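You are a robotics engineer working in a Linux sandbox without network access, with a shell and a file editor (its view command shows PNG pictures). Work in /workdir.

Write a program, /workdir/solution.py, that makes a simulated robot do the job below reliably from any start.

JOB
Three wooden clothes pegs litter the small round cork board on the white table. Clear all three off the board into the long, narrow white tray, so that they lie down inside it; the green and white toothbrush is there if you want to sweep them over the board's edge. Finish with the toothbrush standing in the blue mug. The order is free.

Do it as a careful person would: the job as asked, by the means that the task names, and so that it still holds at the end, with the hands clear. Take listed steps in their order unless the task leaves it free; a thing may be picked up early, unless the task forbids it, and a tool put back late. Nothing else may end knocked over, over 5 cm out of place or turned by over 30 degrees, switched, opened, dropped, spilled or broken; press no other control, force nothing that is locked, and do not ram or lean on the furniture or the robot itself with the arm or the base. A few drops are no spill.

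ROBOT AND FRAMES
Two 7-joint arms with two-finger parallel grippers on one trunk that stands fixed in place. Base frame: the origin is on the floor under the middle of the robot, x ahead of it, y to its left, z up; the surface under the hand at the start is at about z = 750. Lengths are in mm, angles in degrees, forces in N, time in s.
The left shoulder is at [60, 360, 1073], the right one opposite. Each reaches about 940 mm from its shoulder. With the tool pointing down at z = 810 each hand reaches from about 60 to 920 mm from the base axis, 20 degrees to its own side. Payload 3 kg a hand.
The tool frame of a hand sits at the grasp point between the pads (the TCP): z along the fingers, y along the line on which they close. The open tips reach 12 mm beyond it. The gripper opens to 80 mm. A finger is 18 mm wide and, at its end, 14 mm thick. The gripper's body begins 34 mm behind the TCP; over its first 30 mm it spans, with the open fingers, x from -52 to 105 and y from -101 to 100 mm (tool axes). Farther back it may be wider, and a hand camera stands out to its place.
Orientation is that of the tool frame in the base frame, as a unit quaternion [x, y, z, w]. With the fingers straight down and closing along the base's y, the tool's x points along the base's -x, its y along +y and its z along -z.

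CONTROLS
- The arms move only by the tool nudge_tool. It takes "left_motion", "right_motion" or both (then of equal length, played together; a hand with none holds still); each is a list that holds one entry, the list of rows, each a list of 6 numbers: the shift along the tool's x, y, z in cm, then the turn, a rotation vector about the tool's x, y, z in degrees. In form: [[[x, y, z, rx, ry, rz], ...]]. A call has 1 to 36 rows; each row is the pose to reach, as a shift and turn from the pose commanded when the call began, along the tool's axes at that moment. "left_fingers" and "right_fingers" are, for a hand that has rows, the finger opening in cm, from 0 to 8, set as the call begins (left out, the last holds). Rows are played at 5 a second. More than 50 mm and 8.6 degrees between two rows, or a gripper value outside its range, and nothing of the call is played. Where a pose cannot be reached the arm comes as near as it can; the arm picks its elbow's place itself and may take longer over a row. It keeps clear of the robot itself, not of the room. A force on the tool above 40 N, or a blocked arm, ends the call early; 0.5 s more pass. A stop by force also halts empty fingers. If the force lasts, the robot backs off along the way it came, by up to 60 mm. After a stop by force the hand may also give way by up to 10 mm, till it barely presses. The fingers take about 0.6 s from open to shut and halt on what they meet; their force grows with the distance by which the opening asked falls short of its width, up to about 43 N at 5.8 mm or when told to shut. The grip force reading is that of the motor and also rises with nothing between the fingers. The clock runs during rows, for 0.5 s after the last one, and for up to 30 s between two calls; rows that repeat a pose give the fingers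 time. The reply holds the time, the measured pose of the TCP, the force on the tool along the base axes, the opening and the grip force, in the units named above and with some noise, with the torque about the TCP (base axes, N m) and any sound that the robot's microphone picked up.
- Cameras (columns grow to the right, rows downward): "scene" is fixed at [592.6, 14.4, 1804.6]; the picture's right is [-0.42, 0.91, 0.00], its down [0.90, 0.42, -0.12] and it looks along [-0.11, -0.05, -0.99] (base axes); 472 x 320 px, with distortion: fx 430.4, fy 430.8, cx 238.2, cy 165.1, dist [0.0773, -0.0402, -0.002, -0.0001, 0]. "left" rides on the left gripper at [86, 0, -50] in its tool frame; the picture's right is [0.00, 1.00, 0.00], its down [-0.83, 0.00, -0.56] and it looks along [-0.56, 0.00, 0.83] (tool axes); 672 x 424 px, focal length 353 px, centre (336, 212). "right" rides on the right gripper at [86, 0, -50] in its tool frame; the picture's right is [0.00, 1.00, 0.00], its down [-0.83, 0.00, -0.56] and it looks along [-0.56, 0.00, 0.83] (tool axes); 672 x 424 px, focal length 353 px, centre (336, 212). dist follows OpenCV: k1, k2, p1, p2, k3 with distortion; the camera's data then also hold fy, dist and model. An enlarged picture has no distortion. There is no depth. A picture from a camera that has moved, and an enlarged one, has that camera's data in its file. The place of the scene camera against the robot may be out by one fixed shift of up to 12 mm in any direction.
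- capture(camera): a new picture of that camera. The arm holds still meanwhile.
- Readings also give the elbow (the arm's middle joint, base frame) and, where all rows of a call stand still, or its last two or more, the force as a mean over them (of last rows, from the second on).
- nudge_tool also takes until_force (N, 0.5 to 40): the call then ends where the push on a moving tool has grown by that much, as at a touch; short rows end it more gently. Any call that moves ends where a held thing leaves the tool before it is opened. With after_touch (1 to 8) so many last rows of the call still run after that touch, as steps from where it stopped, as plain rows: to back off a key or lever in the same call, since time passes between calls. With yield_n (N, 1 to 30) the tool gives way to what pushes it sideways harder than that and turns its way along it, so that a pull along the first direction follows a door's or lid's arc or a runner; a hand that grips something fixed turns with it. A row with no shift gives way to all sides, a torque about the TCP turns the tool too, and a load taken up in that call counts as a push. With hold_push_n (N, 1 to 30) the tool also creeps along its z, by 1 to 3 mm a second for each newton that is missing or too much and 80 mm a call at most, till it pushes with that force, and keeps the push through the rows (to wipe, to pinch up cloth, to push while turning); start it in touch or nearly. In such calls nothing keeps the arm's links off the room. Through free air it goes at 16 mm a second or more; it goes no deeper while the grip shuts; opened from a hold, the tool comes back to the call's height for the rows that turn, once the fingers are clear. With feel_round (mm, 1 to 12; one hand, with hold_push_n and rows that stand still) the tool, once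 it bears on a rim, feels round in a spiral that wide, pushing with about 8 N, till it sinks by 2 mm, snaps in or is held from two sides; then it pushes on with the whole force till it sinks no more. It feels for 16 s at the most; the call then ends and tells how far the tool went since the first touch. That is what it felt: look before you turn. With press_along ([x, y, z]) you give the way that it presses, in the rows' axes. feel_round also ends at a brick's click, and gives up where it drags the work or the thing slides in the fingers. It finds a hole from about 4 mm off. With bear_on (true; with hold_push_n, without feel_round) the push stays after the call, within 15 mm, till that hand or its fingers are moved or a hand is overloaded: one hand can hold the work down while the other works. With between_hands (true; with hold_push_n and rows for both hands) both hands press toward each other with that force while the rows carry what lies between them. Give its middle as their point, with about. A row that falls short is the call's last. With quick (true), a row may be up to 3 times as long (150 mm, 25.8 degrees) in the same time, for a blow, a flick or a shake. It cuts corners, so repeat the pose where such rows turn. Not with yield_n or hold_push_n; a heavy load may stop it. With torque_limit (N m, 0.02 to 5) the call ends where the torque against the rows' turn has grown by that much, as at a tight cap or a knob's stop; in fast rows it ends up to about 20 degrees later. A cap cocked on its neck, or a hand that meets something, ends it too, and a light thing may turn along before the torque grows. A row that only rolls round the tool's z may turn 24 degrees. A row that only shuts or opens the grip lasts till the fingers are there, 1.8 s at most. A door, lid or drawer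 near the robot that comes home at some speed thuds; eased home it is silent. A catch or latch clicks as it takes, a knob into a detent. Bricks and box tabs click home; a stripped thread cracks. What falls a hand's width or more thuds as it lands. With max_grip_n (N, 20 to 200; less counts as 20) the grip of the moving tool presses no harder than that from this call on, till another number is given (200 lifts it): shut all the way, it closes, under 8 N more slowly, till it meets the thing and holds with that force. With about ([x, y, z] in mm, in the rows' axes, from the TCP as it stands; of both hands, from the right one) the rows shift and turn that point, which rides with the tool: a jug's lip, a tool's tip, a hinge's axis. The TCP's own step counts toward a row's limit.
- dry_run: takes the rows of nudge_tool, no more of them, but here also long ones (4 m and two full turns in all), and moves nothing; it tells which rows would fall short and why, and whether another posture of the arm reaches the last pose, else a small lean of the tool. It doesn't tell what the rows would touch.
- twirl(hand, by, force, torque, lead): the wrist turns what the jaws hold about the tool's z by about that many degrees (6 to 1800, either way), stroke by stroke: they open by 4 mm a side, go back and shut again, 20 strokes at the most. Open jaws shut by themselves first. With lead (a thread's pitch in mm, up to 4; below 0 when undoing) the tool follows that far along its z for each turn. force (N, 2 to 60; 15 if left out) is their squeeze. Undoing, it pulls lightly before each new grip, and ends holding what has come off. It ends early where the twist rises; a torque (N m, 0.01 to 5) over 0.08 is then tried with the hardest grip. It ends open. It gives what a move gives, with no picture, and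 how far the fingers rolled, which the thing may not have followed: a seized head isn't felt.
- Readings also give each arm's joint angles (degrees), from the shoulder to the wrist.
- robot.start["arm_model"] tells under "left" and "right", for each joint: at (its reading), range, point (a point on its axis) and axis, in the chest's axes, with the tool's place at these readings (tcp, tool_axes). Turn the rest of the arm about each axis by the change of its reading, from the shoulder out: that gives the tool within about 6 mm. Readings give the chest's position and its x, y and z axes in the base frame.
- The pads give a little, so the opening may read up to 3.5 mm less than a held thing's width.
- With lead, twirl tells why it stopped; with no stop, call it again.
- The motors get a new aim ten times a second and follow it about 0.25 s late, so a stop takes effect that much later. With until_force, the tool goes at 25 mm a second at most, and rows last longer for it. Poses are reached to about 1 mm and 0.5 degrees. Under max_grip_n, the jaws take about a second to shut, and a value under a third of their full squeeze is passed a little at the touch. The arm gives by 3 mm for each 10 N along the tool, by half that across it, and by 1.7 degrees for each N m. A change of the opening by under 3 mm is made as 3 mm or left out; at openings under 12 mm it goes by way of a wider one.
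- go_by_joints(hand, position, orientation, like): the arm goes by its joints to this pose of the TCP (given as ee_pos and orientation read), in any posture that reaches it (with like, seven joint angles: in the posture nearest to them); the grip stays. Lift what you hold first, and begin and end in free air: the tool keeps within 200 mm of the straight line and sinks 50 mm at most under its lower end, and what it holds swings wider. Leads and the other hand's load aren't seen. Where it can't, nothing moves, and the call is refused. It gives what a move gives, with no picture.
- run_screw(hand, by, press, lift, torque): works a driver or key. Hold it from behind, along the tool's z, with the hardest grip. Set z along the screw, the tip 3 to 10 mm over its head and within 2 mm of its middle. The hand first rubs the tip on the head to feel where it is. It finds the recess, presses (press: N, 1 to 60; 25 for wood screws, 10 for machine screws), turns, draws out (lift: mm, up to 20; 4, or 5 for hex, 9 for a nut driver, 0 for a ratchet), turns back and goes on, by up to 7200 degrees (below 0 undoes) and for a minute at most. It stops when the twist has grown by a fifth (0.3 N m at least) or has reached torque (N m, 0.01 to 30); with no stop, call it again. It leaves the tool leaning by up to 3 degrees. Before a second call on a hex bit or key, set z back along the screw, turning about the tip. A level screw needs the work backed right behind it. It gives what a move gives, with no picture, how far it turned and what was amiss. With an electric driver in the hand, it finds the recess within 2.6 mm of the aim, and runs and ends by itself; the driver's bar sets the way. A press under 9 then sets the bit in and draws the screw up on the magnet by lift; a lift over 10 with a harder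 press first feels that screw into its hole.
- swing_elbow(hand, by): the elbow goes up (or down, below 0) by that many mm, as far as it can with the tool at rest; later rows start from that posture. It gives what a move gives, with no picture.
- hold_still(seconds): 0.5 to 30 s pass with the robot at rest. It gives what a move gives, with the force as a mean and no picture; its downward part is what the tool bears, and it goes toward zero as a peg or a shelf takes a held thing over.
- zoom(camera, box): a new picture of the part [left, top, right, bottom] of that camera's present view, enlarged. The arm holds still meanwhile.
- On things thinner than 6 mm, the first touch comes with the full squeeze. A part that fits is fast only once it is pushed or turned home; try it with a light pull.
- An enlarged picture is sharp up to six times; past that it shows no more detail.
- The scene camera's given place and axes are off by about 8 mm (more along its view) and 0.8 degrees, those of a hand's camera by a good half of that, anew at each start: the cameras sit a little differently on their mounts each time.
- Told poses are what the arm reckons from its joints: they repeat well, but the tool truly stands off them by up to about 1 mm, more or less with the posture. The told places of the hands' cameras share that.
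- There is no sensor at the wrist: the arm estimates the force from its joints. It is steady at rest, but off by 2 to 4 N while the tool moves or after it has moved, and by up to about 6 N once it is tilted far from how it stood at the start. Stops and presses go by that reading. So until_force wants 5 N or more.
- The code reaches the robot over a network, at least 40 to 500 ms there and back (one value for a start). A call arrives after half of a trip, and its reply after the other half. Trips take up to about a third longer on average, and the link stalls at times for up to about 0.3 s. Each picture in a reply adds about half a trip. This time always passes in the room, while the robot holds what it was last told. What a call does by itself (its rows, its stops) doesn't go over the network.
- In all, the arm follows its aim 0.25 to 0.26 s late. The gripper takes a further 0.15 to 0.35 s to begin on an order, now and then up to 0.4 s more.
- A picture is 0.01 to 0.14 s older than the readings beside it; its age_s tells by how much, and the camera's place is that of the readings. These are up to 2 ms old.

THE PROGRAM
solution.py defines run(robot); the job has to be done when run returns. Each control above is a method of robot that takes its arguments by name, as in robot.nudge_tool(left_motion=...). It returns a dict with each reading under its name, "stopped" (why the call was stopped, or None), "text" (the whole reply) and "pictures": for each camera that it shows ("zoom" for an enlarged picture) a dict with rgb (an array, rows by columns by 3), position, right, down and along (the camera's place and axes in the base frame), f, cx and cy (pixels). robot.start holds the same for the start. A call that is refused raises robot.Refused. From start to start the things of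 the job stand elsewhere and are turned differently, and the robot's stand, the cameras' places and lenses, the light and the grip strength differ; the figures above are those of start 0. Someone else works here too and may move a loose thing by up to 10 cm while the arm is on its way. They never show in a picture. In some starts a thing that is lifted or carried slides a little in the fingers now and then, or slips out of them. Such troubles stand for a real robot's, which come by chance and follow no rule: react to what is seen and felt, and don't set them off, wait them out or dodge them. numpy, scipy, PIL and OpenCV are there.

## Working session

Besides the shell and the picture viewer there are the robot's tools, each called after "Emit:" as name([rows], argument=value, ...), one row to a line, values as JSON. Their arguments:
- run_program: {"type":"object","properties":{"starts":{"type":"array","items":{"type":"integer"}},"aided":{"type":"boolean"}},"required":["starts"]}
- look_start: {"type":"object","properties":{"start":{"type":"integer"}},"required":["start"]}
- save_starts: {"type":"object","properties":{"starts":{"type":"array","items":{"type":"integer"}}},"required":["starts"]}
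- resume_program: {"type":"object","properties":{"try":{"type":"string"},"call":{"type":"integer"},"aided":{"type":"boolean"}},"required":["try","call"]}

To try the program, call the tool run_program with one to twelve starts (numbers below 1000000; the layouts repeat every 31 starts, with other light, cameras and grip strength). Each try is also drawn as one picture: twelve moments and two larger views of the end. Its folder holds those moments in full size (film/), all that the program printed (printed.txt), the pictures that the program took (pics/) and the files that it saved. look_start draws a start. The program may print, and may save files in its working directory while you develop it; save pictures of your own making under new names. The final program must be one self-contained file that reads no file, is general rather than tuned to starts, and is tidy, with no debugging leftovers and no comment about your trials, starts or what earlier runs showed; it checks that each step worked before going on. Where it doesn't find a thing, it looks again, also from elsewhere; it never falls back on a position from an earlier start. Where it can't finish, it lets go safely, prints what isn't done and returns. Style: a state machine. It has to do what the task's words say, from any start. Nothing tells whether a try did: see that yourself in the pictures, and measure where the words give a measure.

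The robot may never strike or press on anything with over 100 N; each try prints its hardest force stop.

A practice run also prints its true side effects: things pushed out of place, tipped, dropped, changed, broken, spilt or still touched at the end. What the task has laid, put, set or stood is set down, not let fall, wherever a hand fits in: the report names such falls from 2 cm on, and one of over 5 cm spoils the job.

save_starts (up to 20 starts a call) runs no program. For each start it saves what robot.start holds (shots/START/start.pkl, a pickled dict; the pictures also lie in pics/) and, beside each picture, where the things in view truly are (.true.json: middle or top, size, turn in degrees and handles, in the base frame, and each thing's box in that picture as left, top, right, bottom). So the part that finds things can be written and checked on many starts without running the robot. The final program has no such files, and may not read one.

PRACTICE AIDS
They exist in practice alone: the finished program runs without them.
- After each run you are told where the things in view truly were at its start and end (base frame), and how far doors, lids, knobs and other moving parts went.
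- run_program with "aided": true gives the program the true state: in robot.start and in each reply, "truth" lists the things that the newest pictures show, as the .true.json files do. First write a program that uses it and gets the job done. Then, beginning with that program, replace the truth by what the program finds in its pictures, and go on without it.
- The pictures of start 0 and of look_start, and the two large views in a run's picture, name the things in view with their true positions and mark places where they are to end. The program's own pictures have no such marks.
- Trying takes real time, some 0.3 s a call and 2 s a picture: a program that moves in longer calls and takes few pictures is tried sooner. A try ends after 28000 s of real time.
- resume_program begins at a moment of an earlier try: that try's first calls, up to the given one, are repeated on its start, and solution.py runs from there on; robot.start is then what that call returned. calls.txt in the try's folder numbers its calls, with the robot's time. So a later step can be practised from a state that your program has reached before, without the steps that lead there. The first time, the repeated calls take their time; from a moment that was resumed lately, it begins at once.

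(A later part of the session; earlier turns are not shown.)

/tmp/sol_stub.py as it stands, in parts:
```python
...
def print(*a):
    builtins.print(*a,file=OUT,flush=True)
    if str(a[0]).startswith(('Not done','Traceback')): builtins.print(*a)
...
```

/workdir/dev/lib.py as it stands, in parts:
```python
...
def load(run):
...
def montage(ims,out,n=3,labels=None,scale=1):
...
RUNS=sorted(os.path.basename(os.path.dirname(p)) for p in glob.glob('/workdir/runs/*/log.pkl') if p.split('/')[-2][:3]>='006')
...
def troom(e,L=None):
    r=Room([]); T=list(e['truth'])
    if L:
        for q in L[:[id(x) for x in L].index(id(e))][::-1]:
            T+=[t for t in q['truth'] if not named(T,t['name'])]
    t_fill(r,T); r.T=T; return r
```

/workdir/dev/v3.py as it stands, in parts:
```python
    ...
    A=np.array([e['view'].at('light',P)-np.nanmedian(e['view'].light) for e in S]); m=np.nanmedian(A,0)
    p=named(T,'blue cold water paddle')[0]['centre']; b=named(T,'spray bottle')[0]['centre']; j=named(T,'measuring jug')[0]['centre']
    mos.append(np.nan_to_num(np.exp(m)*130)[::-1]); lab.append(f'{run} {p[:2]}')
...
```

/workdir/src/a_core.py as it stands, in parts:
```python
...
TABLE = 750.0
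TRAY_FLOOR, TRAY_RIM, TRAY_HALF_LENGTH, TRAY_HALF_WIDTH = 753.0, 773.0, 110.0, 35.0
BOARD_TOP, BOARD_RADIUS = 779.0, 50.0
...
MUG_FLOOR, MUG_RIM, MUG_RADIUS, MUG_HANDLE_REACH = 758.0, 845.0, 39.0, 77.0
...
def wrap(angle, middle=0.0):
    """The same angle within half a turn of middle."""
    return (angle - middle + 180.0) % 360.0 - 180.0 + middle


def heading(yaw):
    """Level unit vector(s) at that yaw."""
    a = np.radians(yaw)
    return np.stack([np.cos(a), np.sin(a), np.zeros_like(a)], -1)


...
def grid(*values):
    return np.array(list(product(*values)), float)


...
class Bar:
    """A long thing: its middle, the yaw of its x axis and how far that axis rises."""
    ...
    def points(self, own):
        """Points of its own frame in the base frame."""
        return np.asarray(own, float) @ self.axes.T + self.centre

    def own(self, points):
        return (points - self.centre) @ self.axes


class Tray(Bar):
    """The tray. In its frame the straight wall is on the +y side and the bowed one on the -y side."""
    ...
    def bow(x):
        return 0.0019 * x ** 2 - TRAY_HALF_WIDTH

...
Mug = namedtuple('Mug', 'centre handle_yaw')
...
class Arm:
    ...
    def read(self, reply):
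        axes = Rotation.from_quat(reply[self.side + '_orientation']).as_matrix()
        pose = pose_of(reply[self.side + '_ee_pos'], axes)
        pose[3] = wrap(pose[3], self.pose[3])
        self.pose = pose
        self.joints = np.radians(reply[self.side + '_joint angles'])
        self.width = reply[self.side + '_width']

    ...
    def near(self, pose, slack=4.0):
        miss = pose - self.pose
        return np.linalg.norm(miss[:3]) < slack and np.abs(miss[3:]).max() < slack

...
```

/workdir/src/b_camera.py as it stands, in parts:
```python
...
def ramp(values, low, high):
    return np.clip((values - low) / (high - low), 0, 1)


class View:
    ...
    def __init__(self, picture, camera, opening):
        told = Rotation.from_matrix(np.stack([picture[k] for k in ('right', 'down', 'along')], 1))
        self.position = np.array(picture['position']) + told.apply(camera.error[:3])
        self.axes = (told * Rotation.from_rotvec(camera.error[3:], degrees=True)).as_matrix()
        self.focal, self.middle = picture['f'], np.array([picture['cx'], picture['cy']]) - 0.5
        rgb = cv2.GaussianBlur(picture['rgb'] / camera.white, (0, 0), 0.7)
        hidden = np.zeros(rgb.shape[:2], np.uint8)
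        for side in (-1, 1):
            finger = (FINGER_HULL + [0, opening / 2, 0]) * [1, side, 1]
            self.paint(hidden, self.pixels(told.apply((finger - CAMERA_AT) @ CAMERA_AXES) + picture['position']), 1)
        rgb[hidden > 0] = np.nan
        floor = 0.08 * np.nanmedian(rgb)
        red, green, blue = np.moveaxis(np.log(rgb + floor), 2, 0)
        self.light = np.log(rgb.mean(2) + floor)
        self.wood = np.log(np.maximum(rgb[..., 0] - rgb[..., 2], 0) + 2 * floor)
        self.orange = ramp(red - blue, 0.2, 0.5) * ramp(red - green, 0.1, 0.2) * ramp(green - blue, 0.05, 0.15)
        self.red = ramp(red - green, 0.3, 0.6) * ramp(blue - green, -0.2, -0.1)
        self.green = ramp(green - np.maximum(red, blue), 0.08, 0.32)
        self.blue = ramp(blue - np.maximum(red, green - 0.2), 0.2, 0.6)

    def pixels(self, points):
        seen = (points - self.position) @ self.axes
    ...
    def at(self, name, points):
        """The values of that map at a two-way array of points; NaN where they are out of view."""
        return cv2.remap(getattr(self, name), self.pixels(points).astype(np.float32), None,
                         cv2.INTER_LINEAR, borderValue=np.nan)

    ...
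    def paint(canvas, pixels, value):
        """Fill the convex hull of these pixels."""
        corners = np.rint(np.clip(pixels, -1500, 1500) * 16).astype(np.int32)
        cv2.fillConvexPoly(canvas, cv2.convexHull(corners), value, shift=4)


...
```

```bash
cd /workdir/dev; sed -i "s/p=named(T,'blue cold water paddle')\[0\]\['centre'\]/p=(named(T,'blue cold water paddle')+[dict(centre=np.subtract(t['centre'],[4,103,0])) for t in named(T,'red hot water paddle')]+[dict(centre=[0,0,0])])[0]['centre']/" v3.py; python v3.py | tail -6
```

```text
007_start19 paddle [0, 0, 0] bottle [665.0, -151.0, 885.0] jug-b [   5. -155.  -63.] views with head 5
007_start2 paddle [850.0, 398.0, 950.0] bottle [496.0, -320.0, 885.0] jug-b [   5. -155.  -63.] views with head 3
007_start28 paddle [850.0, 298.0, 950.0] bottle [581.0, -420.0, 885.0] jug-b [   4. -155.  -63.] views with head 3
007_start4 paddle [850.0, 298.0, 950.0] bottle [645.0, -420.0, 885.0] jug-b [   4. -155.  -63.] views with head 3
007_start5 paddle [850.0, 348.0, 950.0] bottle [517.0, -370.0, 885.0] jug-b [   4. -155.  -63.] views with head 4
007_start6 paddle [850.0, 398.0, 950.0] bottle [615.0, -289.0, 885.0] jug-b [   5. -156.  -63.] views with head 4
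```

View /workdir/view/m.png

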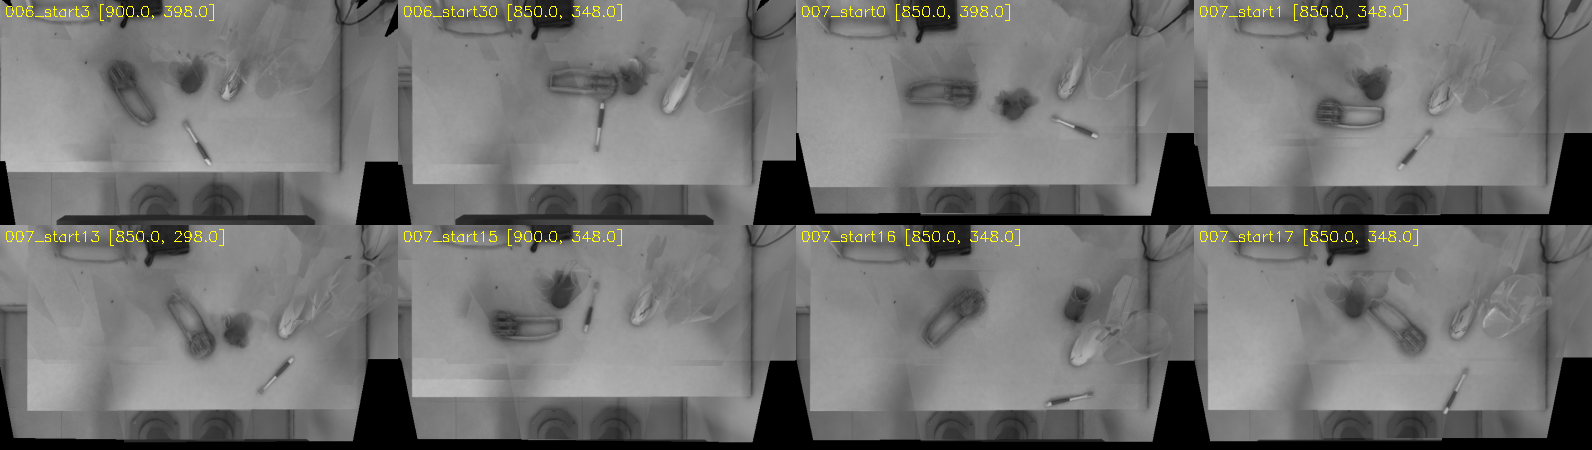

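View /workdir/view/m2.png

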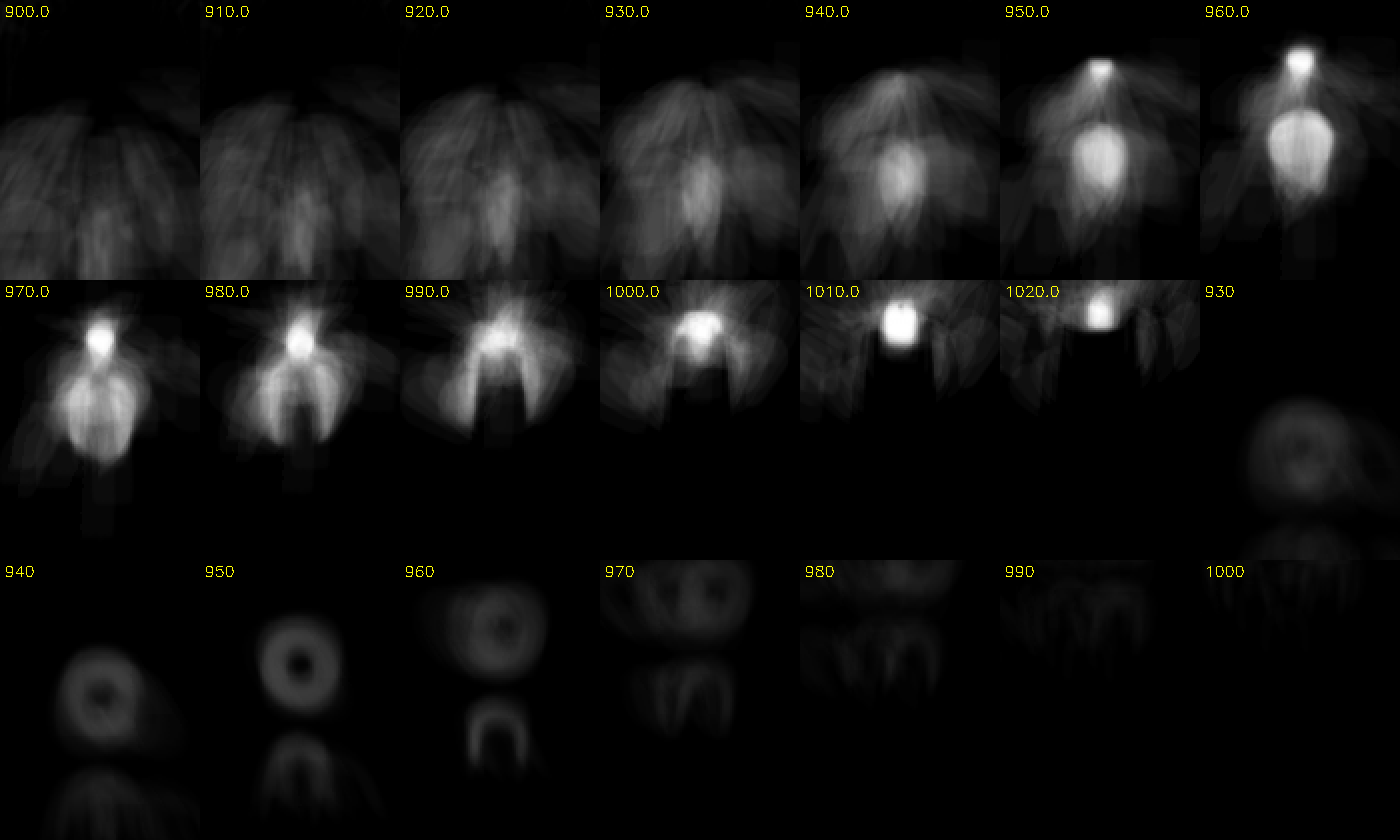

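```bash
cd /workdir/dev; cat > v4.py <<'E'
from lib import *
import warnings; warnings.simplefilter('ignore')
on=[];tr=[];hv=[]
g=np.stack(np.meshgrid(np.arange(-45,45,.2),np.arange(12,-12,-.2)),-1); g=np.dstack([g,0*g[...,0]+5])
for run in RUNS:
    L=load(run)
    if run=='007_start19': ims=[L[i]['view'].rgb*1.3 for i in (3,4,7)]
    for e in L:
        if e['tag'] in('LOOK_AT_PEGS','PICK_PEG'):
            for p in troom(e).pegs:
                a=e['view'].at('wood',p.points(g)); a=a-np.nanmedian(a[35:45,250:380])
                (hv if e['tag']=='PICK_PEG' and p.centre[2]>770 else on if p.centre[2]>770 else tr).append(a)
out=[]
for A in (on,hv,tr):
    m=np.nanmean(A,0); im=np.dstack([np.clip(200+m*130,0,255)]*3); im=cv2.resize(im,None,fx=1.5,fy=1.5)
    for x in range(-40,41,10): im[:8,int((x+45)*7.5)]=[255,0,0]
    for y in range(-10,11,5): im[int((12-y)*7.5),:8]=[255,0,0]
    out.append(im); print(len(A))
    print(np.round(m[2:-2:5,22:-20:10]*10).astype(int)) if A is not hv else 0
montage(ims+out,'m.png',3,None,0.8)
E
python v4.py
```

```text
168
[[ -5  -3  -2  -2  -2  -3  -3  -2  -2  -2  -2  -2  -2  -2  -2  -2  -2  -2  -2  -2  -2  -2  -2  -3  -3  -2  -3  -3  -2  -2  -3  -2  -2  -2  -2  -2  -2  -2  -3  -3  -4]
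 [ -5  -3  -2  -2  -3  -3  -3  -2  -2  -2  -2  -2  -2  -2  -3  -2  -2  -3  -3  -3  -3  -3  -3  -3  -3  -3  -3  -3  -3  -3  -3  -3  -3  -3  -3  -2  -2  -2  -3  -3  -5]
 [ -6  -4  -2  -2  -3  -3  -2  -2  -3  -2  -2  -3  -3  -3  -3  -3  -3  -3  -3  -3  -3  -3  -3  -3  -3  -3  -3  -3  -3  -3  -3  -3  -3  -3  -3  -3  -2  -2  -3  -4  -5]
 [ -6  -4  -3  -2  -2  -2  -2  -2  -3  -3  -3  -3  -3  -3  -3  -3  -3  -3  -3  -3  -3  -3  -3  -3  -3  -4  -4  -4  -4  -3  -3  -3  -3  -3  -3  -3  -3  -2  -3  -4  -5]
 [ -6  -5  -3  -2  -2  -2  -2  -2  -2  -2  -2  -2  -2  -2  -2  -2  -3  -3  -3  -3  -3  -3  -3  -3  -3  -4  -4  -5  -4  -3  -3  -3  -3  -3  -3  -3  -2  -2  -3  -4  -5]
 [ -7  -5  -3  -2  -1  -1  -1  -1  -1  -1  -1  -1  -1  -1  -2  -2  -2  -2  -2  -2  -2  -2  -2  -2  -3  -4  -6  -6  -4  -2  -2  -2  -2  -2  -2  -2  -2  -2  -2  -4  -5]
 [ -7  -6  -4  -1  -1   0   0   0   0   0   0   0   0   0   0   0   0  -1  -1  -1  -1  -1  -1  -2  -3  -5  -6  -5  -2  -1  -1  -1  -1  -1  -1  -1   0  -1  -2  -4  -5]
 [ -7  -6  -4  -2  -1  -1   0   0   0   0   0   0   0   0   0   0   0   0   0   0  -1  -1  -2  -4  -4  -4  -3  -2  -1   0   0   0   0   0   0   0   0   0  -1  -4  -5]
 [ -7  -7  -5  -3  -2  -2  -2  -2  -1  -1  -1   0   0   0   0   0   0   0   0  -2  -3  -4  -4  -4  -3  -2  -2  -1   0   0   0   0   0   0   0   0   0   0  -1  -4  -5]
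 [ -7  -7  -6  -4  -3  -3  -3  -4  -4  -3  -3  -2  -2  -1  -1   0   0   0  -2  -5  -6  -5  -3  -2  -2  -2  -3  -1   0   0   0   0   0   0   0   0   0   0  -1  -4  -5]
 [ -8  -7  -6  -4  -4  -4  -4  -5  -5  -5  -6  -5  -5  -4  -3  -3  -2  -2  -5  -9  -9  -5  -2  -2  -2  -4  -5  -3  -2  -1  -1  -1  -1  -1  -1  -1  -1  -1  -2  -5  -5]
 [ -8  -7  -6  -5  -4  -4  -4  -5  -6  -6  -6  -6  -6  -6  -6  -5  -4  -5  -7 -12 -11  -6  -3  -2  -3  -5  -6  -6  -4  -2  -2  -2  -2  -2  -2  -2  -2  -2  -4  -5  -6]
 [ -8  -7  -7  -6  -5  -4  -5  -5  -5  -6  -6  -6  -6  -6  -6  -5  -5  -5  -8 -12 -11  -6  -2  -2  -3  -5  -6  -6  -4  -2  -2  -2  -2  -2  -2  -2  -2  -2  -3  -5  -6]
 [ -8  -7  -7  -6  -5  -4  -4  -4  -5  -5  -5  -5  -5  -4  -4  -3  -2  -2  -6 -10  -9  -3  -1  -1  -1  -3  -5  -4  -2  -1  -1  -1  -1  -1  -1  -1  -1  -1  -2  -5  -6]
 [ -8  -7  -7  -6  -5  -4  -4  -4  -3  -3  -3  -3  -2  -2  -1  -1  -1  -1  -3  -7  -6  -1   0   0   0  -1  -2  -2   0   0   0   0   0   0   0   0   0   0  -2  -5  -6]
 [ -8  -7  -6  -5  -4  -3  -2  -2  -2  -1  -1  -1   0   0   0   0   0   0  -1  -3  -2   0   0   0   0   0  -1   0   0   0   0   0   0   0   0   0   0   0  -1  -4  -6]
 [ -8  -7  -6  -4  -2  -2  -1  -1  -1   0   0   0   0   0   0   0   0   0   0  -1  -1   0   0   0   0   0   0   0   0   0   0   0   0   0   0   0   0   0  -2  -5  -6]
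 [ -7  -7  -6  -3  -2  -2  -2  -1  -1  -1   0   0   0   0   0   0   0   0  -1  -1  -1  -1  -1  -1  -1  -1  -1  -1  -2  -1  -1  -1  -1  -1  -1  -1  -1  -2  -3  -5  -6]
 [ -7  -7  -6  -4  -4  -4  -4  -3  -3  -2  -2  -2  -2  -2  -2  -2  -2  -2  -2  -2  -2  -2  -2  -2  -2  -2  -2  -3  -4  -3  -3  -3  -4  -4  -4  -4  -4  -4  -5  -6  -7]
 [ -7  -7  -7  -6  -6  -6  -6  -6  -5  -4  -4  -3  -3  -3  -3  -3  -3  -3  -3  -3  -3  -3  -3  -3  -3  -3  -3  -4  -5  -4  -4  -5  -5  -5  -5  -5  -6  -6  -7  -7  -7]
 [ -7  -7  -7  -6  -6  -7  -7  -7  -7  -6  -5  -4  -4  -4  -3  -3  -3  -3  -3  -3  -3  -3  -3  -3  -3  -3  -3  -4  -5  -5  -5  -6  -6  -6  -6  -6  -7  -7  -7  -7  -7]
 [ -7  -7  -7  -7  -7  -7  -7  -7  -7  -7  -6  -5  -4  -4  -4  -3  -3  -3  -3  -3  -3  -3  -3  -3  -3  -3  -4  -4  -5  -5  -6  -6  -6  -6  -6  -7  -7  -7  -8  -7  -7]
 [ -7  -7  -7  -7  -7  -7  -7  -7  -8  -7  -7  -6  -5  -4  -4  -4  -3  -3  -3  -3  -3  -3  -3  -3  -3  -4  -4  -5  -5  -6  -6  -6  -5  -6  -7  -7  -7  -7  -8  -7  -7]
 [ -7  -7  -7  -7  -7  -7  -7  -7  -8  -7  -7  -7  -6  -5  -4  -4  -4  -3  -3  -4  -3  -3  -3  -4  -4  -4  -5  -5  -5  -5  -5  -6  -6  -6  -7  -7  -8  -7  -8  -7  -7]]
84
210
[[-11 -10 -10  -9  -9  -8  -8  -7  -7  -7  -6  -6  -6  -6  -6  -6  -6  -6  -6  -6  -6  -6  -6  -6  -6  -6  -6  -6  -6  -6  -6  -6  -6  -6  -6  -6  -7  -8  -9  -9 -10]
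 [-11 -10 -10  -9  -9  -8  -8  -8  -7  -7  -7  -7  -7  -7  -7  -7  -7  -7  -7  -7  -7  -7  -7  -7  -7  -7  -7  -7  -7  -7  -7  -7  -7  -7  -7  -7  -7  -8  -9  -9 -10]
 [-11 -11 -10 -10  -9  -9  -9  -8  -8  -8  -8  -8  -8  -8  -8  -8  -8  -8  -8  -8  -8  -8  -8  -8  -8  -8  -8  -8  -8  -8  -8  -8  -7  -7  -8  -8  -8  -9 -10 -10 -10]
 [-11 -11 -10 -10  -9  -9  -9  -9  -8  -8  -8  -8  -8  -8  -8  -8  -8  -8  -8  -8  -8  -8  -8  -8  -8  -9  -9  -9  -9  -8  -8  -8  -8  -8  -8  -8  -9 -10 -10 -11 -11]
 [-11 -11 -10  -8  -8  -8  -7  -7  -7  -7  -7  -7  -7  -7  -7  -7  -7  -7  -7  -7  -7  -7  -7  -8  -8  -9 -10 -10  -9  -8  -7  -7  -7  -7  -7  -8  -8  -9 -10 -11 -11]
 [-11 -10  -8  -6  -5  -5  -5  -5  -5  -5  -5  -5  -5  -5  -5  -5  -5  -5  -5  -5  -5  -5  -5  -5  -6  -8  -9  -8  -6  -5  -5  -5  -5  -5  -5  -5  -5  -6  -9 -11 -11]
 [-11 -10  -7  -4  -3  -3  -2  -2  -2  -2  -2  -2  -2  -2  -2  -2  -2  -2  -2  -2  -2  -2  -3  -4  -5  -7  -7  -5  -3  -2  -2  -2  -2  -2  -2  -2  -2  -3  -7 -11 -11]
 [-11 -10  -7  -4  -3  -3  -2  -1  -1  -1   0   0   0   0   0   0   0   0   0  -1  -1  -2  -3  -4  -5  -5  -3  -2   0   0   0   0   0   0   0   0   0  -1  -5 -10 -11]
 [-11 -11  -8  -6  -5  -4  -4  -3  -2  -2  -1  -1   0   0   0   0   1   0   0  -2  -3  -3  -4  -3  -3  -2  -1   0   1   1   1   1   1   1   1   1   1   0  -4 -10 -11]
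 [-11 -10  -9  -8  -7  -6  -6  -5  -5  -4  -3  -2  -2  -1  -1   0   0   0  -2  -5  -6  -5  -3  -2  -1  -2  -2   0   0   1   1   1   1   1   1   1   1   0  -4 -10 -11]
 [-11 -10  -9  -8  -8  -8  -8  -7  -7  -6  -6  -5  -4  -4  -3  -2  -2  -2  -4  -9  -9  -5  -2  -1  -2  -3  -4  -2  -1   0   0   0   0   0   0   0   0  -1  -6 -11 -11]
 [-11 -10  -9  -9  -9  -9  -9  -8  -8  -8  -7  -7  -6  -5  -5  -4  -3  -3  -6 -11 -10  -5  -2  -2  -3  -5  -5  -3  -2  -1  -1  -1  -1  -1  -1  -1  -1  -3  -7 -11 -11]
 [-11 -10  -9  -9  -9  -9  -9  -9  -8  -8  -8  -7  -6  -6  -5  -4  -4  -3  -6 -11 -10  -5  -2  -2  -3  -5  -5  -4  -2  -1  -1  -1  -1  -1  -1  -1  -1  -3  -7 -11 -11]
 [-10  -9  -9  -9  -9  -8  -8  -8  -7  -7  -6  -6  -5  -4  -3  -3  -2  -2  -5  -9  -8  -3  -1  -1  -2  -4  -4  -3  -1   0   0   0   0   0   0   0   0  -2  -6 -11 -11]
 [-10  -9  -9  -8  -8  -7  -7  -6  -5  -4  -4  -3  -2  -2  -1  -1   0   0  -2  -6  -5  -1   0   0   0  -2  -2  -1   0   1   1   1   1   1   1   1   1  -1  -5 -10 -11]
 [-10 -10  -8  -7  -6  -5  -4  -3  -3  -2  -1  -1   0   0   0   1   1   1   0  -2  -2   0   1   1   1   0   0   1   1   1   1   1   1   1   1   1   1   0  -4 -10 -11]
 [-10 -10  -8  -5  -4  -3  -2  -1  -1   0   0   0   0   0   1   1   1   0   0  -1   0   0   0   1   0   0   0   0   0   1   1   1   1   1   1   1   0   0  -5 -10 -11]
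 [-11 -10  -7  -4  -3  -2  -2  -1  -1  -1  -1  -1  -1  -1  -1  -1  -1  -1  -1  -1  -1  -1  -1  -1  -1  -1  -1  -1  -2  -1  -1  -1  -1  -1  -1  -1  -1  -2  -6 -11 -11]
 [-11 -10  -7  -4  -4  -3  -3  -3  -3  -3  -3  -3  -3  -3  -3  -3  -3  -3  -3  -3  -3  -3  -3  -3  -3  -4  -4  -4  -5  -4  -3  -3  -3  -4  -4  -4  -4  -5  -8 -11 -11]
 [-10 -10  -8  -6  -5  -5  -5  -5  -5  -5  -5  -5  -5  -5  -5  -5  -5  -5  -6  -6  -6  -6  -6  -6  -6  -6  -6  -6  -7  -6  -6  -5  -6  -6  -6  -6  -6  -7 -10 -11 -11]
 [-10  -9  -8  -7  -7  -7  -7  -6  -6  -6  -6  -6  -6  -6  -6  -6  -6  -6  -6  -6  -7  -7  -7  -7  -7  -7  -7  -7  -7  -7  -6  -6  -6  -7  -7  -7  -7  -9 -10 -10 -10]
 [-10  -8  -7  -7  -7  -7  -7  -6  -6  -6  -6  -6  -6  -6  -6  -6  -6  -6  -6  -6  -6  -7  -7  -7  -7  -7  -7  -7  -7  -6  -6  -6  -6  -6  -7  -7  -8  -9 -10 -10 -10]
 [ -9  -8  -7  -7  -7  -6  -6  -6  -6  -6  -6  -6  -6  -6  -6  -6  -6  -6  -6  -6  -6  -6  -6  -6  -6  -7  -7  -7  -6  -6  -5  -5  -6  -6  -6  -7  -8  -9  -9 -10 -10]
 [ -9  -8  -7  -7  -6  -6  -6  -6  -6  -5  -5  -5  -5  -5  -5  -5  -5  -5  -5  -5  -5  -6  -6  -6  -6  -6  -6  -6  -5  -5  -5  -5  -5  -5  -6  -7  -8  -9  -9 -10 -10]]
```

View /workdir/view/m.png

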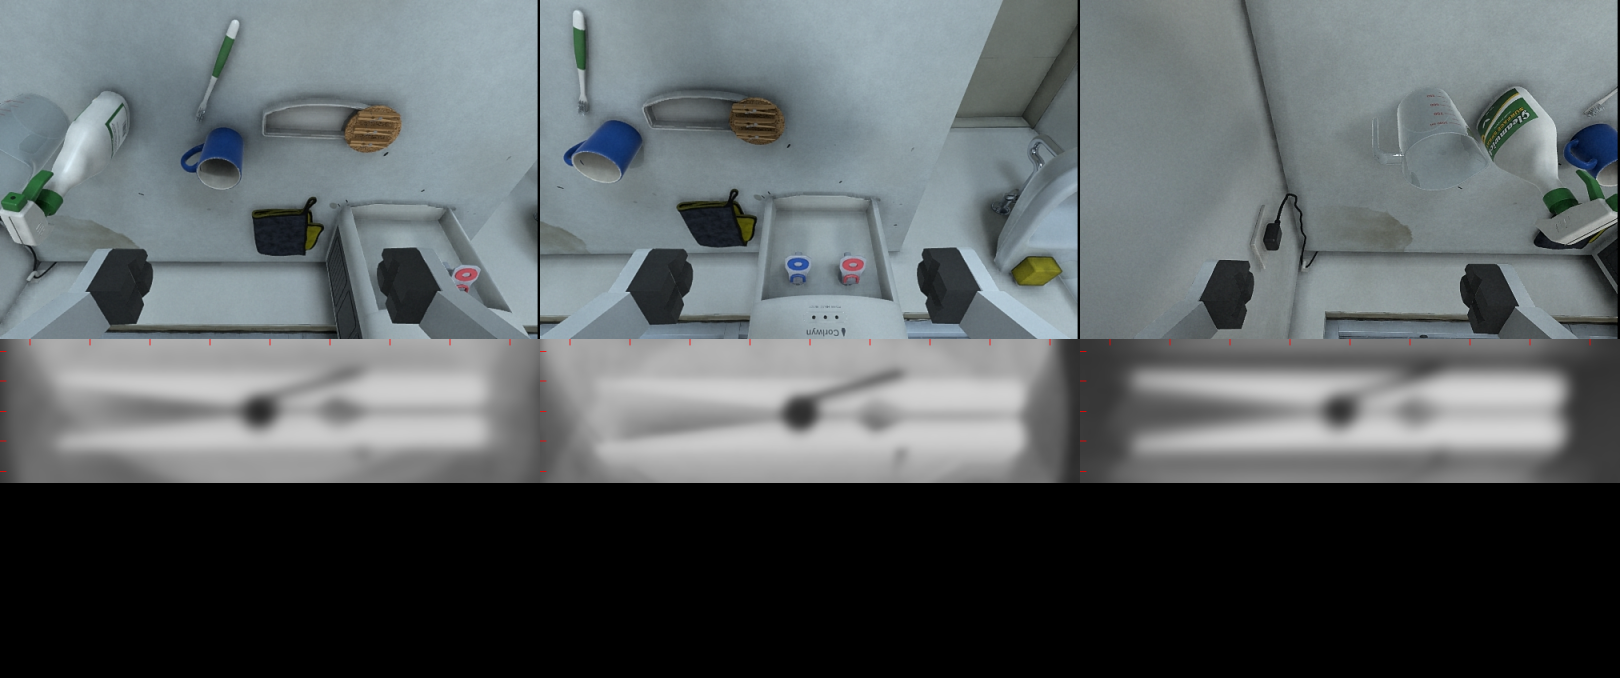

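```bash
cd /workdir && cat > src/c_vision.py <<'E'


# ---------------------------------------------------------------- fitting shapes to pictures

def climb(score, start, strides):
    """The parameters near start at which score is highest."""
    best = np.array(start, float)
    for scale in (1.0, 0.3):
        simplex = best + np.r_[np.zeros((1, len(best))), np.diag(strides) * scale]
        options = dict(initial_simplex=simplex, maxfev=40 * len(best), xatol=0.1, fatol=np.inf)
        best = minimize(lambda p: -score(p), best, method='Nelder-Mead', options=options).x
    return best


def sheet(half_x, half_y, cell):
    """A two-way array of points on the plane z = 0, about the origin."""
    xs, ys = (cell * np.arange(-round(half / cell), round(half / cell) + 1) for half in (half_x, half_y))
    return grid(xs, ys, [0]).reshape(len(xs), len(ys), 3)


def ring(radius, z=0.0, count=24):
    return radius * heading(np.arange(count) * 360 / count) + [0, 0, z]


def merged(maps):
    """The mean of these maps where they are known, and zero where none is."""
    return np.nansum(maps, 0) / np.maximum(np.isfinite(maps).sum(0), 1)


def table_map(views, colour, z, cell=4.0):
    """Points all over the table at the level z, and how much of that colour the views show there."""
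    points = sheet(400, 720, cell) + [620, 0, z]
    return points, merged([view.at(colour, points) for view in views])


def peaks(scores, apart, count):
    """The indices of the highest local maxima of a map that are above zero."""
    found = np.argwhere((scores == ndimage.maximum_filter(scores, apart)) & (scores > 1e-3))
    kept = []
    for index in found[np.argsort(-scores[tuple(found.T)])]:
        if len(kept) < count and all(np.abs(index - other).max() > apart / 2 for other in kept):
            kept.append(index)
    return [tuple(index) for index in kept]


def blobs(views, colour, z, radius, count):
    """The places on the level z that look most like a patch of that colour and radius."""
    points, amount = table_map(views, colour, z)
    spread = radius / 4 / 1.5
    scores = ndimage.gaussian_filter(amount, spread) - ndimage.gaussian_filter(amount, 2 * spread)
    return [points[index] for index in peaks(scores, int(radius / 2) | 1, count)]


class Silhouette:
    """Fits a shape to one colour in some views.

    A shape is a list of (points, value): convex parts that are painted in (1) or cut out (0).
    Things of the colour hidden_by may cover it."""

    def __init__(self, views, colour, hidden_by):
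        self.views = views
        self.known = [np.nan_to_num(1 - getattr(view, hidden_by)) for view in views]
        self.votes = [np.nan_to_num(2 * getattr(view, colour) - 1) * known for view, known in zip(views, self.known)]

    def painted(self, shape, border=0):
        """For each view that has the shape in sight: its votes, what is known and the shape, cropped alike."""
        for view, votes, known in zip(self.views, self.votes, self.known):
            if (shape[0][0].mean(0) - view.position) @ view.axes[:, 2] < 20:
                continue
            parts = [view.pixels(points) for points, _ in shape]
            corners = np.concatenate(parts)
            left, top = np.maximum(corners.min(0) - border, 0).astype(int)
            right, bottom = np.minimum(corners.max(0) + border + 2, votes.shape[::-1]).astype(int)
            if right > left and bottom > top:
                canvas = np.zeros((bottom - top, right - left), np.uint8)
                for pixels, (_, value) in zip(parts, shape):
                    view.paint(canvas, pixels - [left, top], value)
                yield votes[top:bottom, left:right], known[top:bottom, left:right], canvas

    def score(self, shape):
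        return sum(float((votes * canvas).sum()) for votes, _, canvas in self.painted(shape))

    def fit(self, shape_of, start, strides):
        return climb(lambda parameters: self.score(shape_of(parameters)), start, strides)

    def agreement(self, shape):
        """The overlap of shape and colour over their union, in the two views where it is best."""
        shares = []
        for votes, known, canvas in self.painted(shape, 8):
            colour, around = (votes + known) / 2, cv2.dilate(canvas, np.ones((17, 17))) - canvas
            area = (known * canvas).sum()
            if area > 120:
                shares.append((colour * canvas).sum() / (area + (colour * around).sum()))
        return np.mean(sorted(shares)[-2:]) if shares else 0.0

    def best(self, shape_of, starts, strides, least):
        """The best of the fits from these starts, or None if none agrees well enough."""
        fits = [self.fit(shape_of, start, strides) for start in starts]
        fits = [fit for fit in fits if self.agreement(shape_of(fit)) > least]
        return max(fits, key=lambda fit: self.score(shape_of(fit)), default=None)


# ---------------------------------------------------------------- the board, the tray and the mug

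BOARD_SHAPE = np.r_[ring(BOARD_RADIUS, -1), ring(BOARD_RADIUS, -5)]
MUG_SHAPE = [(np.r_[ring(37, 753), ring(MUG_RADIUS, 844)], 1),
             (grid([38, 62], [-6, 6], [822, 833]), 1), (grid([62, 76], [-6, 6], [785, 822]), 1),
             (grid([38, 62], [-6, 6], [770, 785]), 1), (ring(37.5, MUG_RIM), 0)]


def find_board(views):
    """The middle of the board's top, which is on the tray's rim or on the table; or None."""
    silhouette, found = Silhouette(views, 'orange', 'blue'), []
    for z in (BOARD_TOP, TABLE + BOARD_TOP - TRAY_RIM):
        starts = [spot[:2] for spot in blobs(views, 'orange', z, BOARD_RADIUS, 1)]
        fit = silhouette.best(lambda p: [(BOARD_SHAPE + [*p, z], 1)], starts, [4, 4], 0.75)
        if fit is not None:
            found.append(np.r_[fit, z])
    return max(found, key=lambda top: silhouette.agreement([(BOARD_SHAPE + top, 1)]), default=None)


def tray_outline():
    """Points on the middle of the tray's rim, and the inward direction at each."""
    xs = np.linspace(-104, 104, 53)
    ys = np.linspace(Tray.bow(TRAY_HALF_LENGTH) + 5, TRAY_HALF_WIDTH - 5, 14)
    points = np.r_[grid(xs, [TRAY_HALF_WIDTH]), np.c_[xs, Tray.bow(xs)], grid([-TRAY_HALF_LENGTH, TRAY_HALF_LENGTH], ys)]
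    inward = np.r_[np.full(53, -90), 90 + np.degrees(np.arctan(np.gradient(Tray.bow(xs), xs))), np.repeat([0, 180], 14)]
    return np.c_[points, np.full(len(points), TRAY_RIM)], heading(inward)


def find_tray(views, near):
    """The tray, from the bright line of its rim, within a tray's length of near; or None."""
    points, inward = tray_outline()
    lines = (points + np.array([0, 3.5, -3.5])[:, None, None] * inward)

    def score(parameters):
        at, ridges = Tray(*parameters).points(lines), []
        for view in views:
            rim, inside, outside = view.at('white', at)
            ridges.append(np.clip(rim - inside, -0.15, 0.15) + np.clip(rim - outside, -0.15, 0.15))
        return merged(ridges).mean() / 0.3

    cell, ridges, options = 1.5, [], []
    area = sheet(290, 290, cell) + [*near[:2], TRAY_RIM]
    for view in views:
        white = view.at('white', area)
        ridges.append(np.clip(white - cv2.blur(white, (5, 5)), -0.05, 0.05))
    ridges = ndimage.gaussian_filter(merged(ridges), 0.8).astype(np.float32)
    for yaw in np.arange(0, 360, 2.0):
        stencil = np.zeros((161, 161), np.float32)
        np.add.at(stencil, tuple(np.rint(Tray(0, 0, yaw).points(points)[:, :2] / cell + 80).astype(int).T), 1)
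        match = cv2.matchTemplate(ridges, stencil, cv2.TM_CCORR)
        row, column = np.unravel_index(match.argmax(), match.shape)
        options.append((match.max(), *area[row + 80, column + 80, :2], yaw))
    options = np.array(options)
    best = max((climb(score, options[i, 1:], [2, 2, 1.5]) for i, in peaks(options[:, 0], 9, 5)), key=score, default=None)
    return Tray(*best) if best is not None and score(best) > 0.2 else None


def mug_shape(parameters):
    frame = Bar([*parameters[:2], 0], parameters[2])
    return [(frame.points(points), value) for points, value in MUG_SHAPE]


def find_mug(views, guess=None):
    """The mug, wherever it is, or else only close to a guess; or None."""
    silhouette = Silhouette(views, 'blue', 'green')
    if guess is not None:
        starts = [[*guess.centre[:2], guess.handle_yaw]]
    else:
        starts = [max(([*spot[:2] + shift[:2], yaw] for shift in ring(15, count=4) for yaw in range(0, 360, 30)),
                      key=lambda start: silhouette.score(mug_shape(start)))
                  for spot in blobs(views, 'blue', 795, MUG_RADIUS, 2)]
    for _ in range(2):
        fit = silhouette.best(mug_shape, starts, [8, 8, 15], 0.4)
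        if fit is None:
            return None
        starts = [max(([*fit[:2], fit[2] + turn] for turn in range(0, 360, 15)),
                      key=lambda start: silhouette.score(mug_shape(start)))]
    return Mug(np.r_[fit[:2], 0], fit[2]) if silhouette.agreement(mug_shape(fit)) > 0.65 else None
E
python - <<'E'
s=open('/workdir/src/b_camera.py').read()
s=s.replace("""        self.blue = ramp(blue - np.maximum(red, green - 0.2), 0.2, 0.6)
""","""        self.blue = ramp(blue - np.maximum(red, green - 0.2), 0.2, 0.6)
        self.white = np.where(self.orange + self.green + self.blue < 0.2, self.light, np.nan)
""")
open('/workdir/src/b_camera.py','w').write(s)
s=open('/workdir/src/a_core.py').read()
s=s.replace("    return np.array(list(product(*values)), float)","    \"\"\"All combinations of these values, one in each row.\"\"\"\n    return np.stack(np.meshgrid(*values, indexing='ij'), -1).reshape(-1, len(values)).astype(float)")
open('/workdir/src/a_core.py','w').write(s)
E
cd dev; cat >> lib.py <<'E'
def groups(L):
    """consecutive pictures with the same purpose"""
    G=[[e for e in L if e['tag'] in('start','SURVEY')]]; R=[e for e in L if e['tag'] not in('start','SURVEY')]; i=0
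    while i<len(R):
        e=R[i]
        if e['tag'] in('LOOK_AT_PEGS','PICK_BRUSH','LOOK_FOR_BRUSH') and e['state'][e['cam']+'_width']>70 and i+1<len(R) and R[i+1]['tag']==e['tag'] and R[i+1]['n']-e['n']<=3 and R[i+1]['state'][e['cam']+'_width']>70: G.append(R[i:i+2]); i+=2
        else: G.append([e]); i+=1
    return G
def V(g): return [e['view'] for e in g]
def pmap(f,xs):
    import multiprocessing as mp; cv2.setNumThreads(1)
    with mp.Pool(2) as p: return p.map(f,xs,1)
E
cat > t_tray.py <<'E'
from lib import *
def f(run):
    L=load(run); out=run
    for g in [g for g in groups(L) if g[0]['tag'] in('start','LOOK_AT_PEGS')][:4]:
        r=troom(g[-1],L); t=time.time(); b=find_board(V(g)); t1=time.time(); tr=find_tray(V(g),r.board); t2=time.time()
        out+=f" | {None if b is None else np.round(r.tray.own(b)-r.tray.own(r.board),1)} {None if tr is None else np.round([*r.tray.own(tr.centre)[:2],wrap(tr.yaw-r.tray.yaw)],1)}"
    return out+f' {t1-t:.1f} {t2-t1:.1f}'
print('\n'.join(pmap(f,RUNS)))
E
python t_tray.py
```

```text
006_start3 | [-11.4   5.7 -23. ] [ 2.   0.7 -0. ] | [1.2 0.  0. ] [ 1.1 -1.4  0.6] | [0.9 0.5 0. ] [ 0.7 -0.5  0.3] | [1.4 0.5 0. ] [ 0.9 -0.6  0.3] 0.1 0.3
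006_start30 | [-2.3 -4.5  0. ] [-0.1 -4.1  0.6] | [ 0.6 -0.   0. ] None | [ 0.8 -0.4  0. ] None | [ 0.8 -0.   0. ] None 0.0 0.2
007_start0 | [0.3 0.2 0. ] None | [-0.9  0.4  0. ] None | [-0.7  0.2  0. ] None | [-0.3  0.1  0. ] None 0.1 0.2
007_start1 | [-0.4 -0.4  0. ] [ 0.4 -2.8  0.1] | [ 0.1 -0.3  0. ] None | [-0.4 -0.5  0. ] None | [-0.2 -0.8  0. ] None 0.1 0.3
007_start13 | [ 1.1 -0.7  0. ] [-1.6 -0.7  0.2] | [1.9 0.5 0. ] None | [0.9 0.4 0. ] None | [1.4 0.7 0. ] None 0.1 0.3
007_start15 | [0.6 0.4 0. ] [ 1.7 -0.5  0.6] | [ 0.3 -0.6  0. ] None | [ 0.7 -0.3  0. ] None | [ 0.5 -0.3  0. ] None 0.1 0.2
007_start16 | [-11.9  -5.3 -23. ] [4.5 1.7 0.7] | [0.3 0.8 0. ] None | [0.5 0.6 0. ] None | [0.3 0.6 0. ] None 0.0 0.2
007_start17 | [0.9 0.6 0. ] [2.6 2.5 0.4] | [0.8 0.3 0. ] None | [0.5 0.2 0. ] None | [ 1.4 -0.1  0. ] None 0.1 0.2
007_start19 | [-0.6 -2.6  0. ] [ 0.7 -2.5  1.3] | [ 0.5 -2.   0. ] None | [-0.  -1.7  0. ] None | [ 0.4 -1.4  0. ] None 0.1 0.2
007_start2 | [-2.9  0.3  0. ] None | [-2.   0.5  0. ] None | [-1.1  0.5  0. ] None | [-1.5  0.5  0. ] None 0.1 0.2
007_start28 | [ 0.1 -0.7  0. ] [ 0.7 -2.3  0.6] | [-0.1  0.2  0. ] None | [ 0.7 -0.1  0. ] None | [0.5 0.2 0. ] None 0.1 0.2
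007_start4 | [-0.2 -1.6  0. ] [-0.3 -1.7  0.5] | [ 0.2 -0.3  0. ] None | [-0.3  0.   0. ] None | [-0.3 -0.3  0. ] None 0.1 0.3
007_start5 | [-1.4 -0.4  0. ] [ 2.1 -1.2  0.8] | [1.  0.7 0. ] [ 1.4 -0.2  1.1] | [0.8 0.7 0. ] [ 0.9  0.4 -0.3] | [1.2 1.1 0. ] [ 1.4 -0.1  0.4] 0.1 0.3
007_start6 | [-10.   11.5 -23. ] [ 2.3 -3.3  0.5] | [ 0.5 -0.7  0. ] None | [ 0.9 -1.5  0. ] None | [ 0.9 -1.2  0. ] None 0.0 0.2
```

```bash
cd /workdir/dev; cat > v5.py <<'E'
from lib import *
import warnings; warnings.simplefilter('ignore')
A=[];ims=[];lab=[]
for run in RUNS:
    L=load(run); g=[g for g in groups(L) if g[0]['tag']=='LOOK_AT_PEGS'][0]; r=troom(g[-1],L)
    P=r.tray.points(sheet(125,50,0.5)+[0,0,773])
    a=[v.at('white',P) for v in V(g)]; a=[x-np.nanmedian(x) for x in a]; A+=a
    ims.append(np.nan_to_num(np.exp(a[0])*120).T[::-1]); lab.append(run)
m=np.nanmean(A,0); ims.append(np.nan_to_num(128+m*300).T[::-1]); lab.append('mean')
montage(ims,'m.png',3,lab)
for x in (-20,0,20,40,60,80,100):
    p=m[250+2*x-4:250+2*x+5].mean(0); ys=np.arange(-50,50.1,.5); 
    print(x,'straight',ys[ys>20][p[ys>20].argmax()],'bow',ys[ys<-8][p[ys<-8].argmax()],Tray.bow(x))
print(np.round(m[250:350].mean(0)[156:186]*100).astype(int)); print(np.round(m[246:256].mean(0)[14:44]*100).astype(int)); print(np.round(m[454:484,100:150].mean(1)*100).astype(int))
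E
python v5.py
```

```text
-20 straight 34.0 bow -35.5 -34.24
0 straight 34.0 bow -36.0 -35.0
20 straight 34.5 bow -35.5 -34.24
40 straight 34.5 bow -33.5 -31.96
60 straight 34.5 bow -30.0 -28.16
80 straight 34.5 bow -24.0 -22.84
100 straight 34.5 bow -16.5 -16.0
[-23 -22 -21 -18 -16 -14 -10  -7  -3   2   7  13  18  18  13   6  -4 -13 -21 -26 -28 -28 -26 -24 -22 -19 -17 -15 -12 -10]
[-10 -11 -13 -16 -18 -20 -22 -22 -22 -18 -12  -4   5  11  15  15  11   6   0  -6 -12 -17 -21 -24 -29 -32 -34 -34 -32 -30]
[-28 -25 -21 -19 -17 -15 -13 -11 -10  -9  -9 -10 -10  -9  -5   2  11  19  24  25  23  21  18  15  12  11  11  12  13  14]
```

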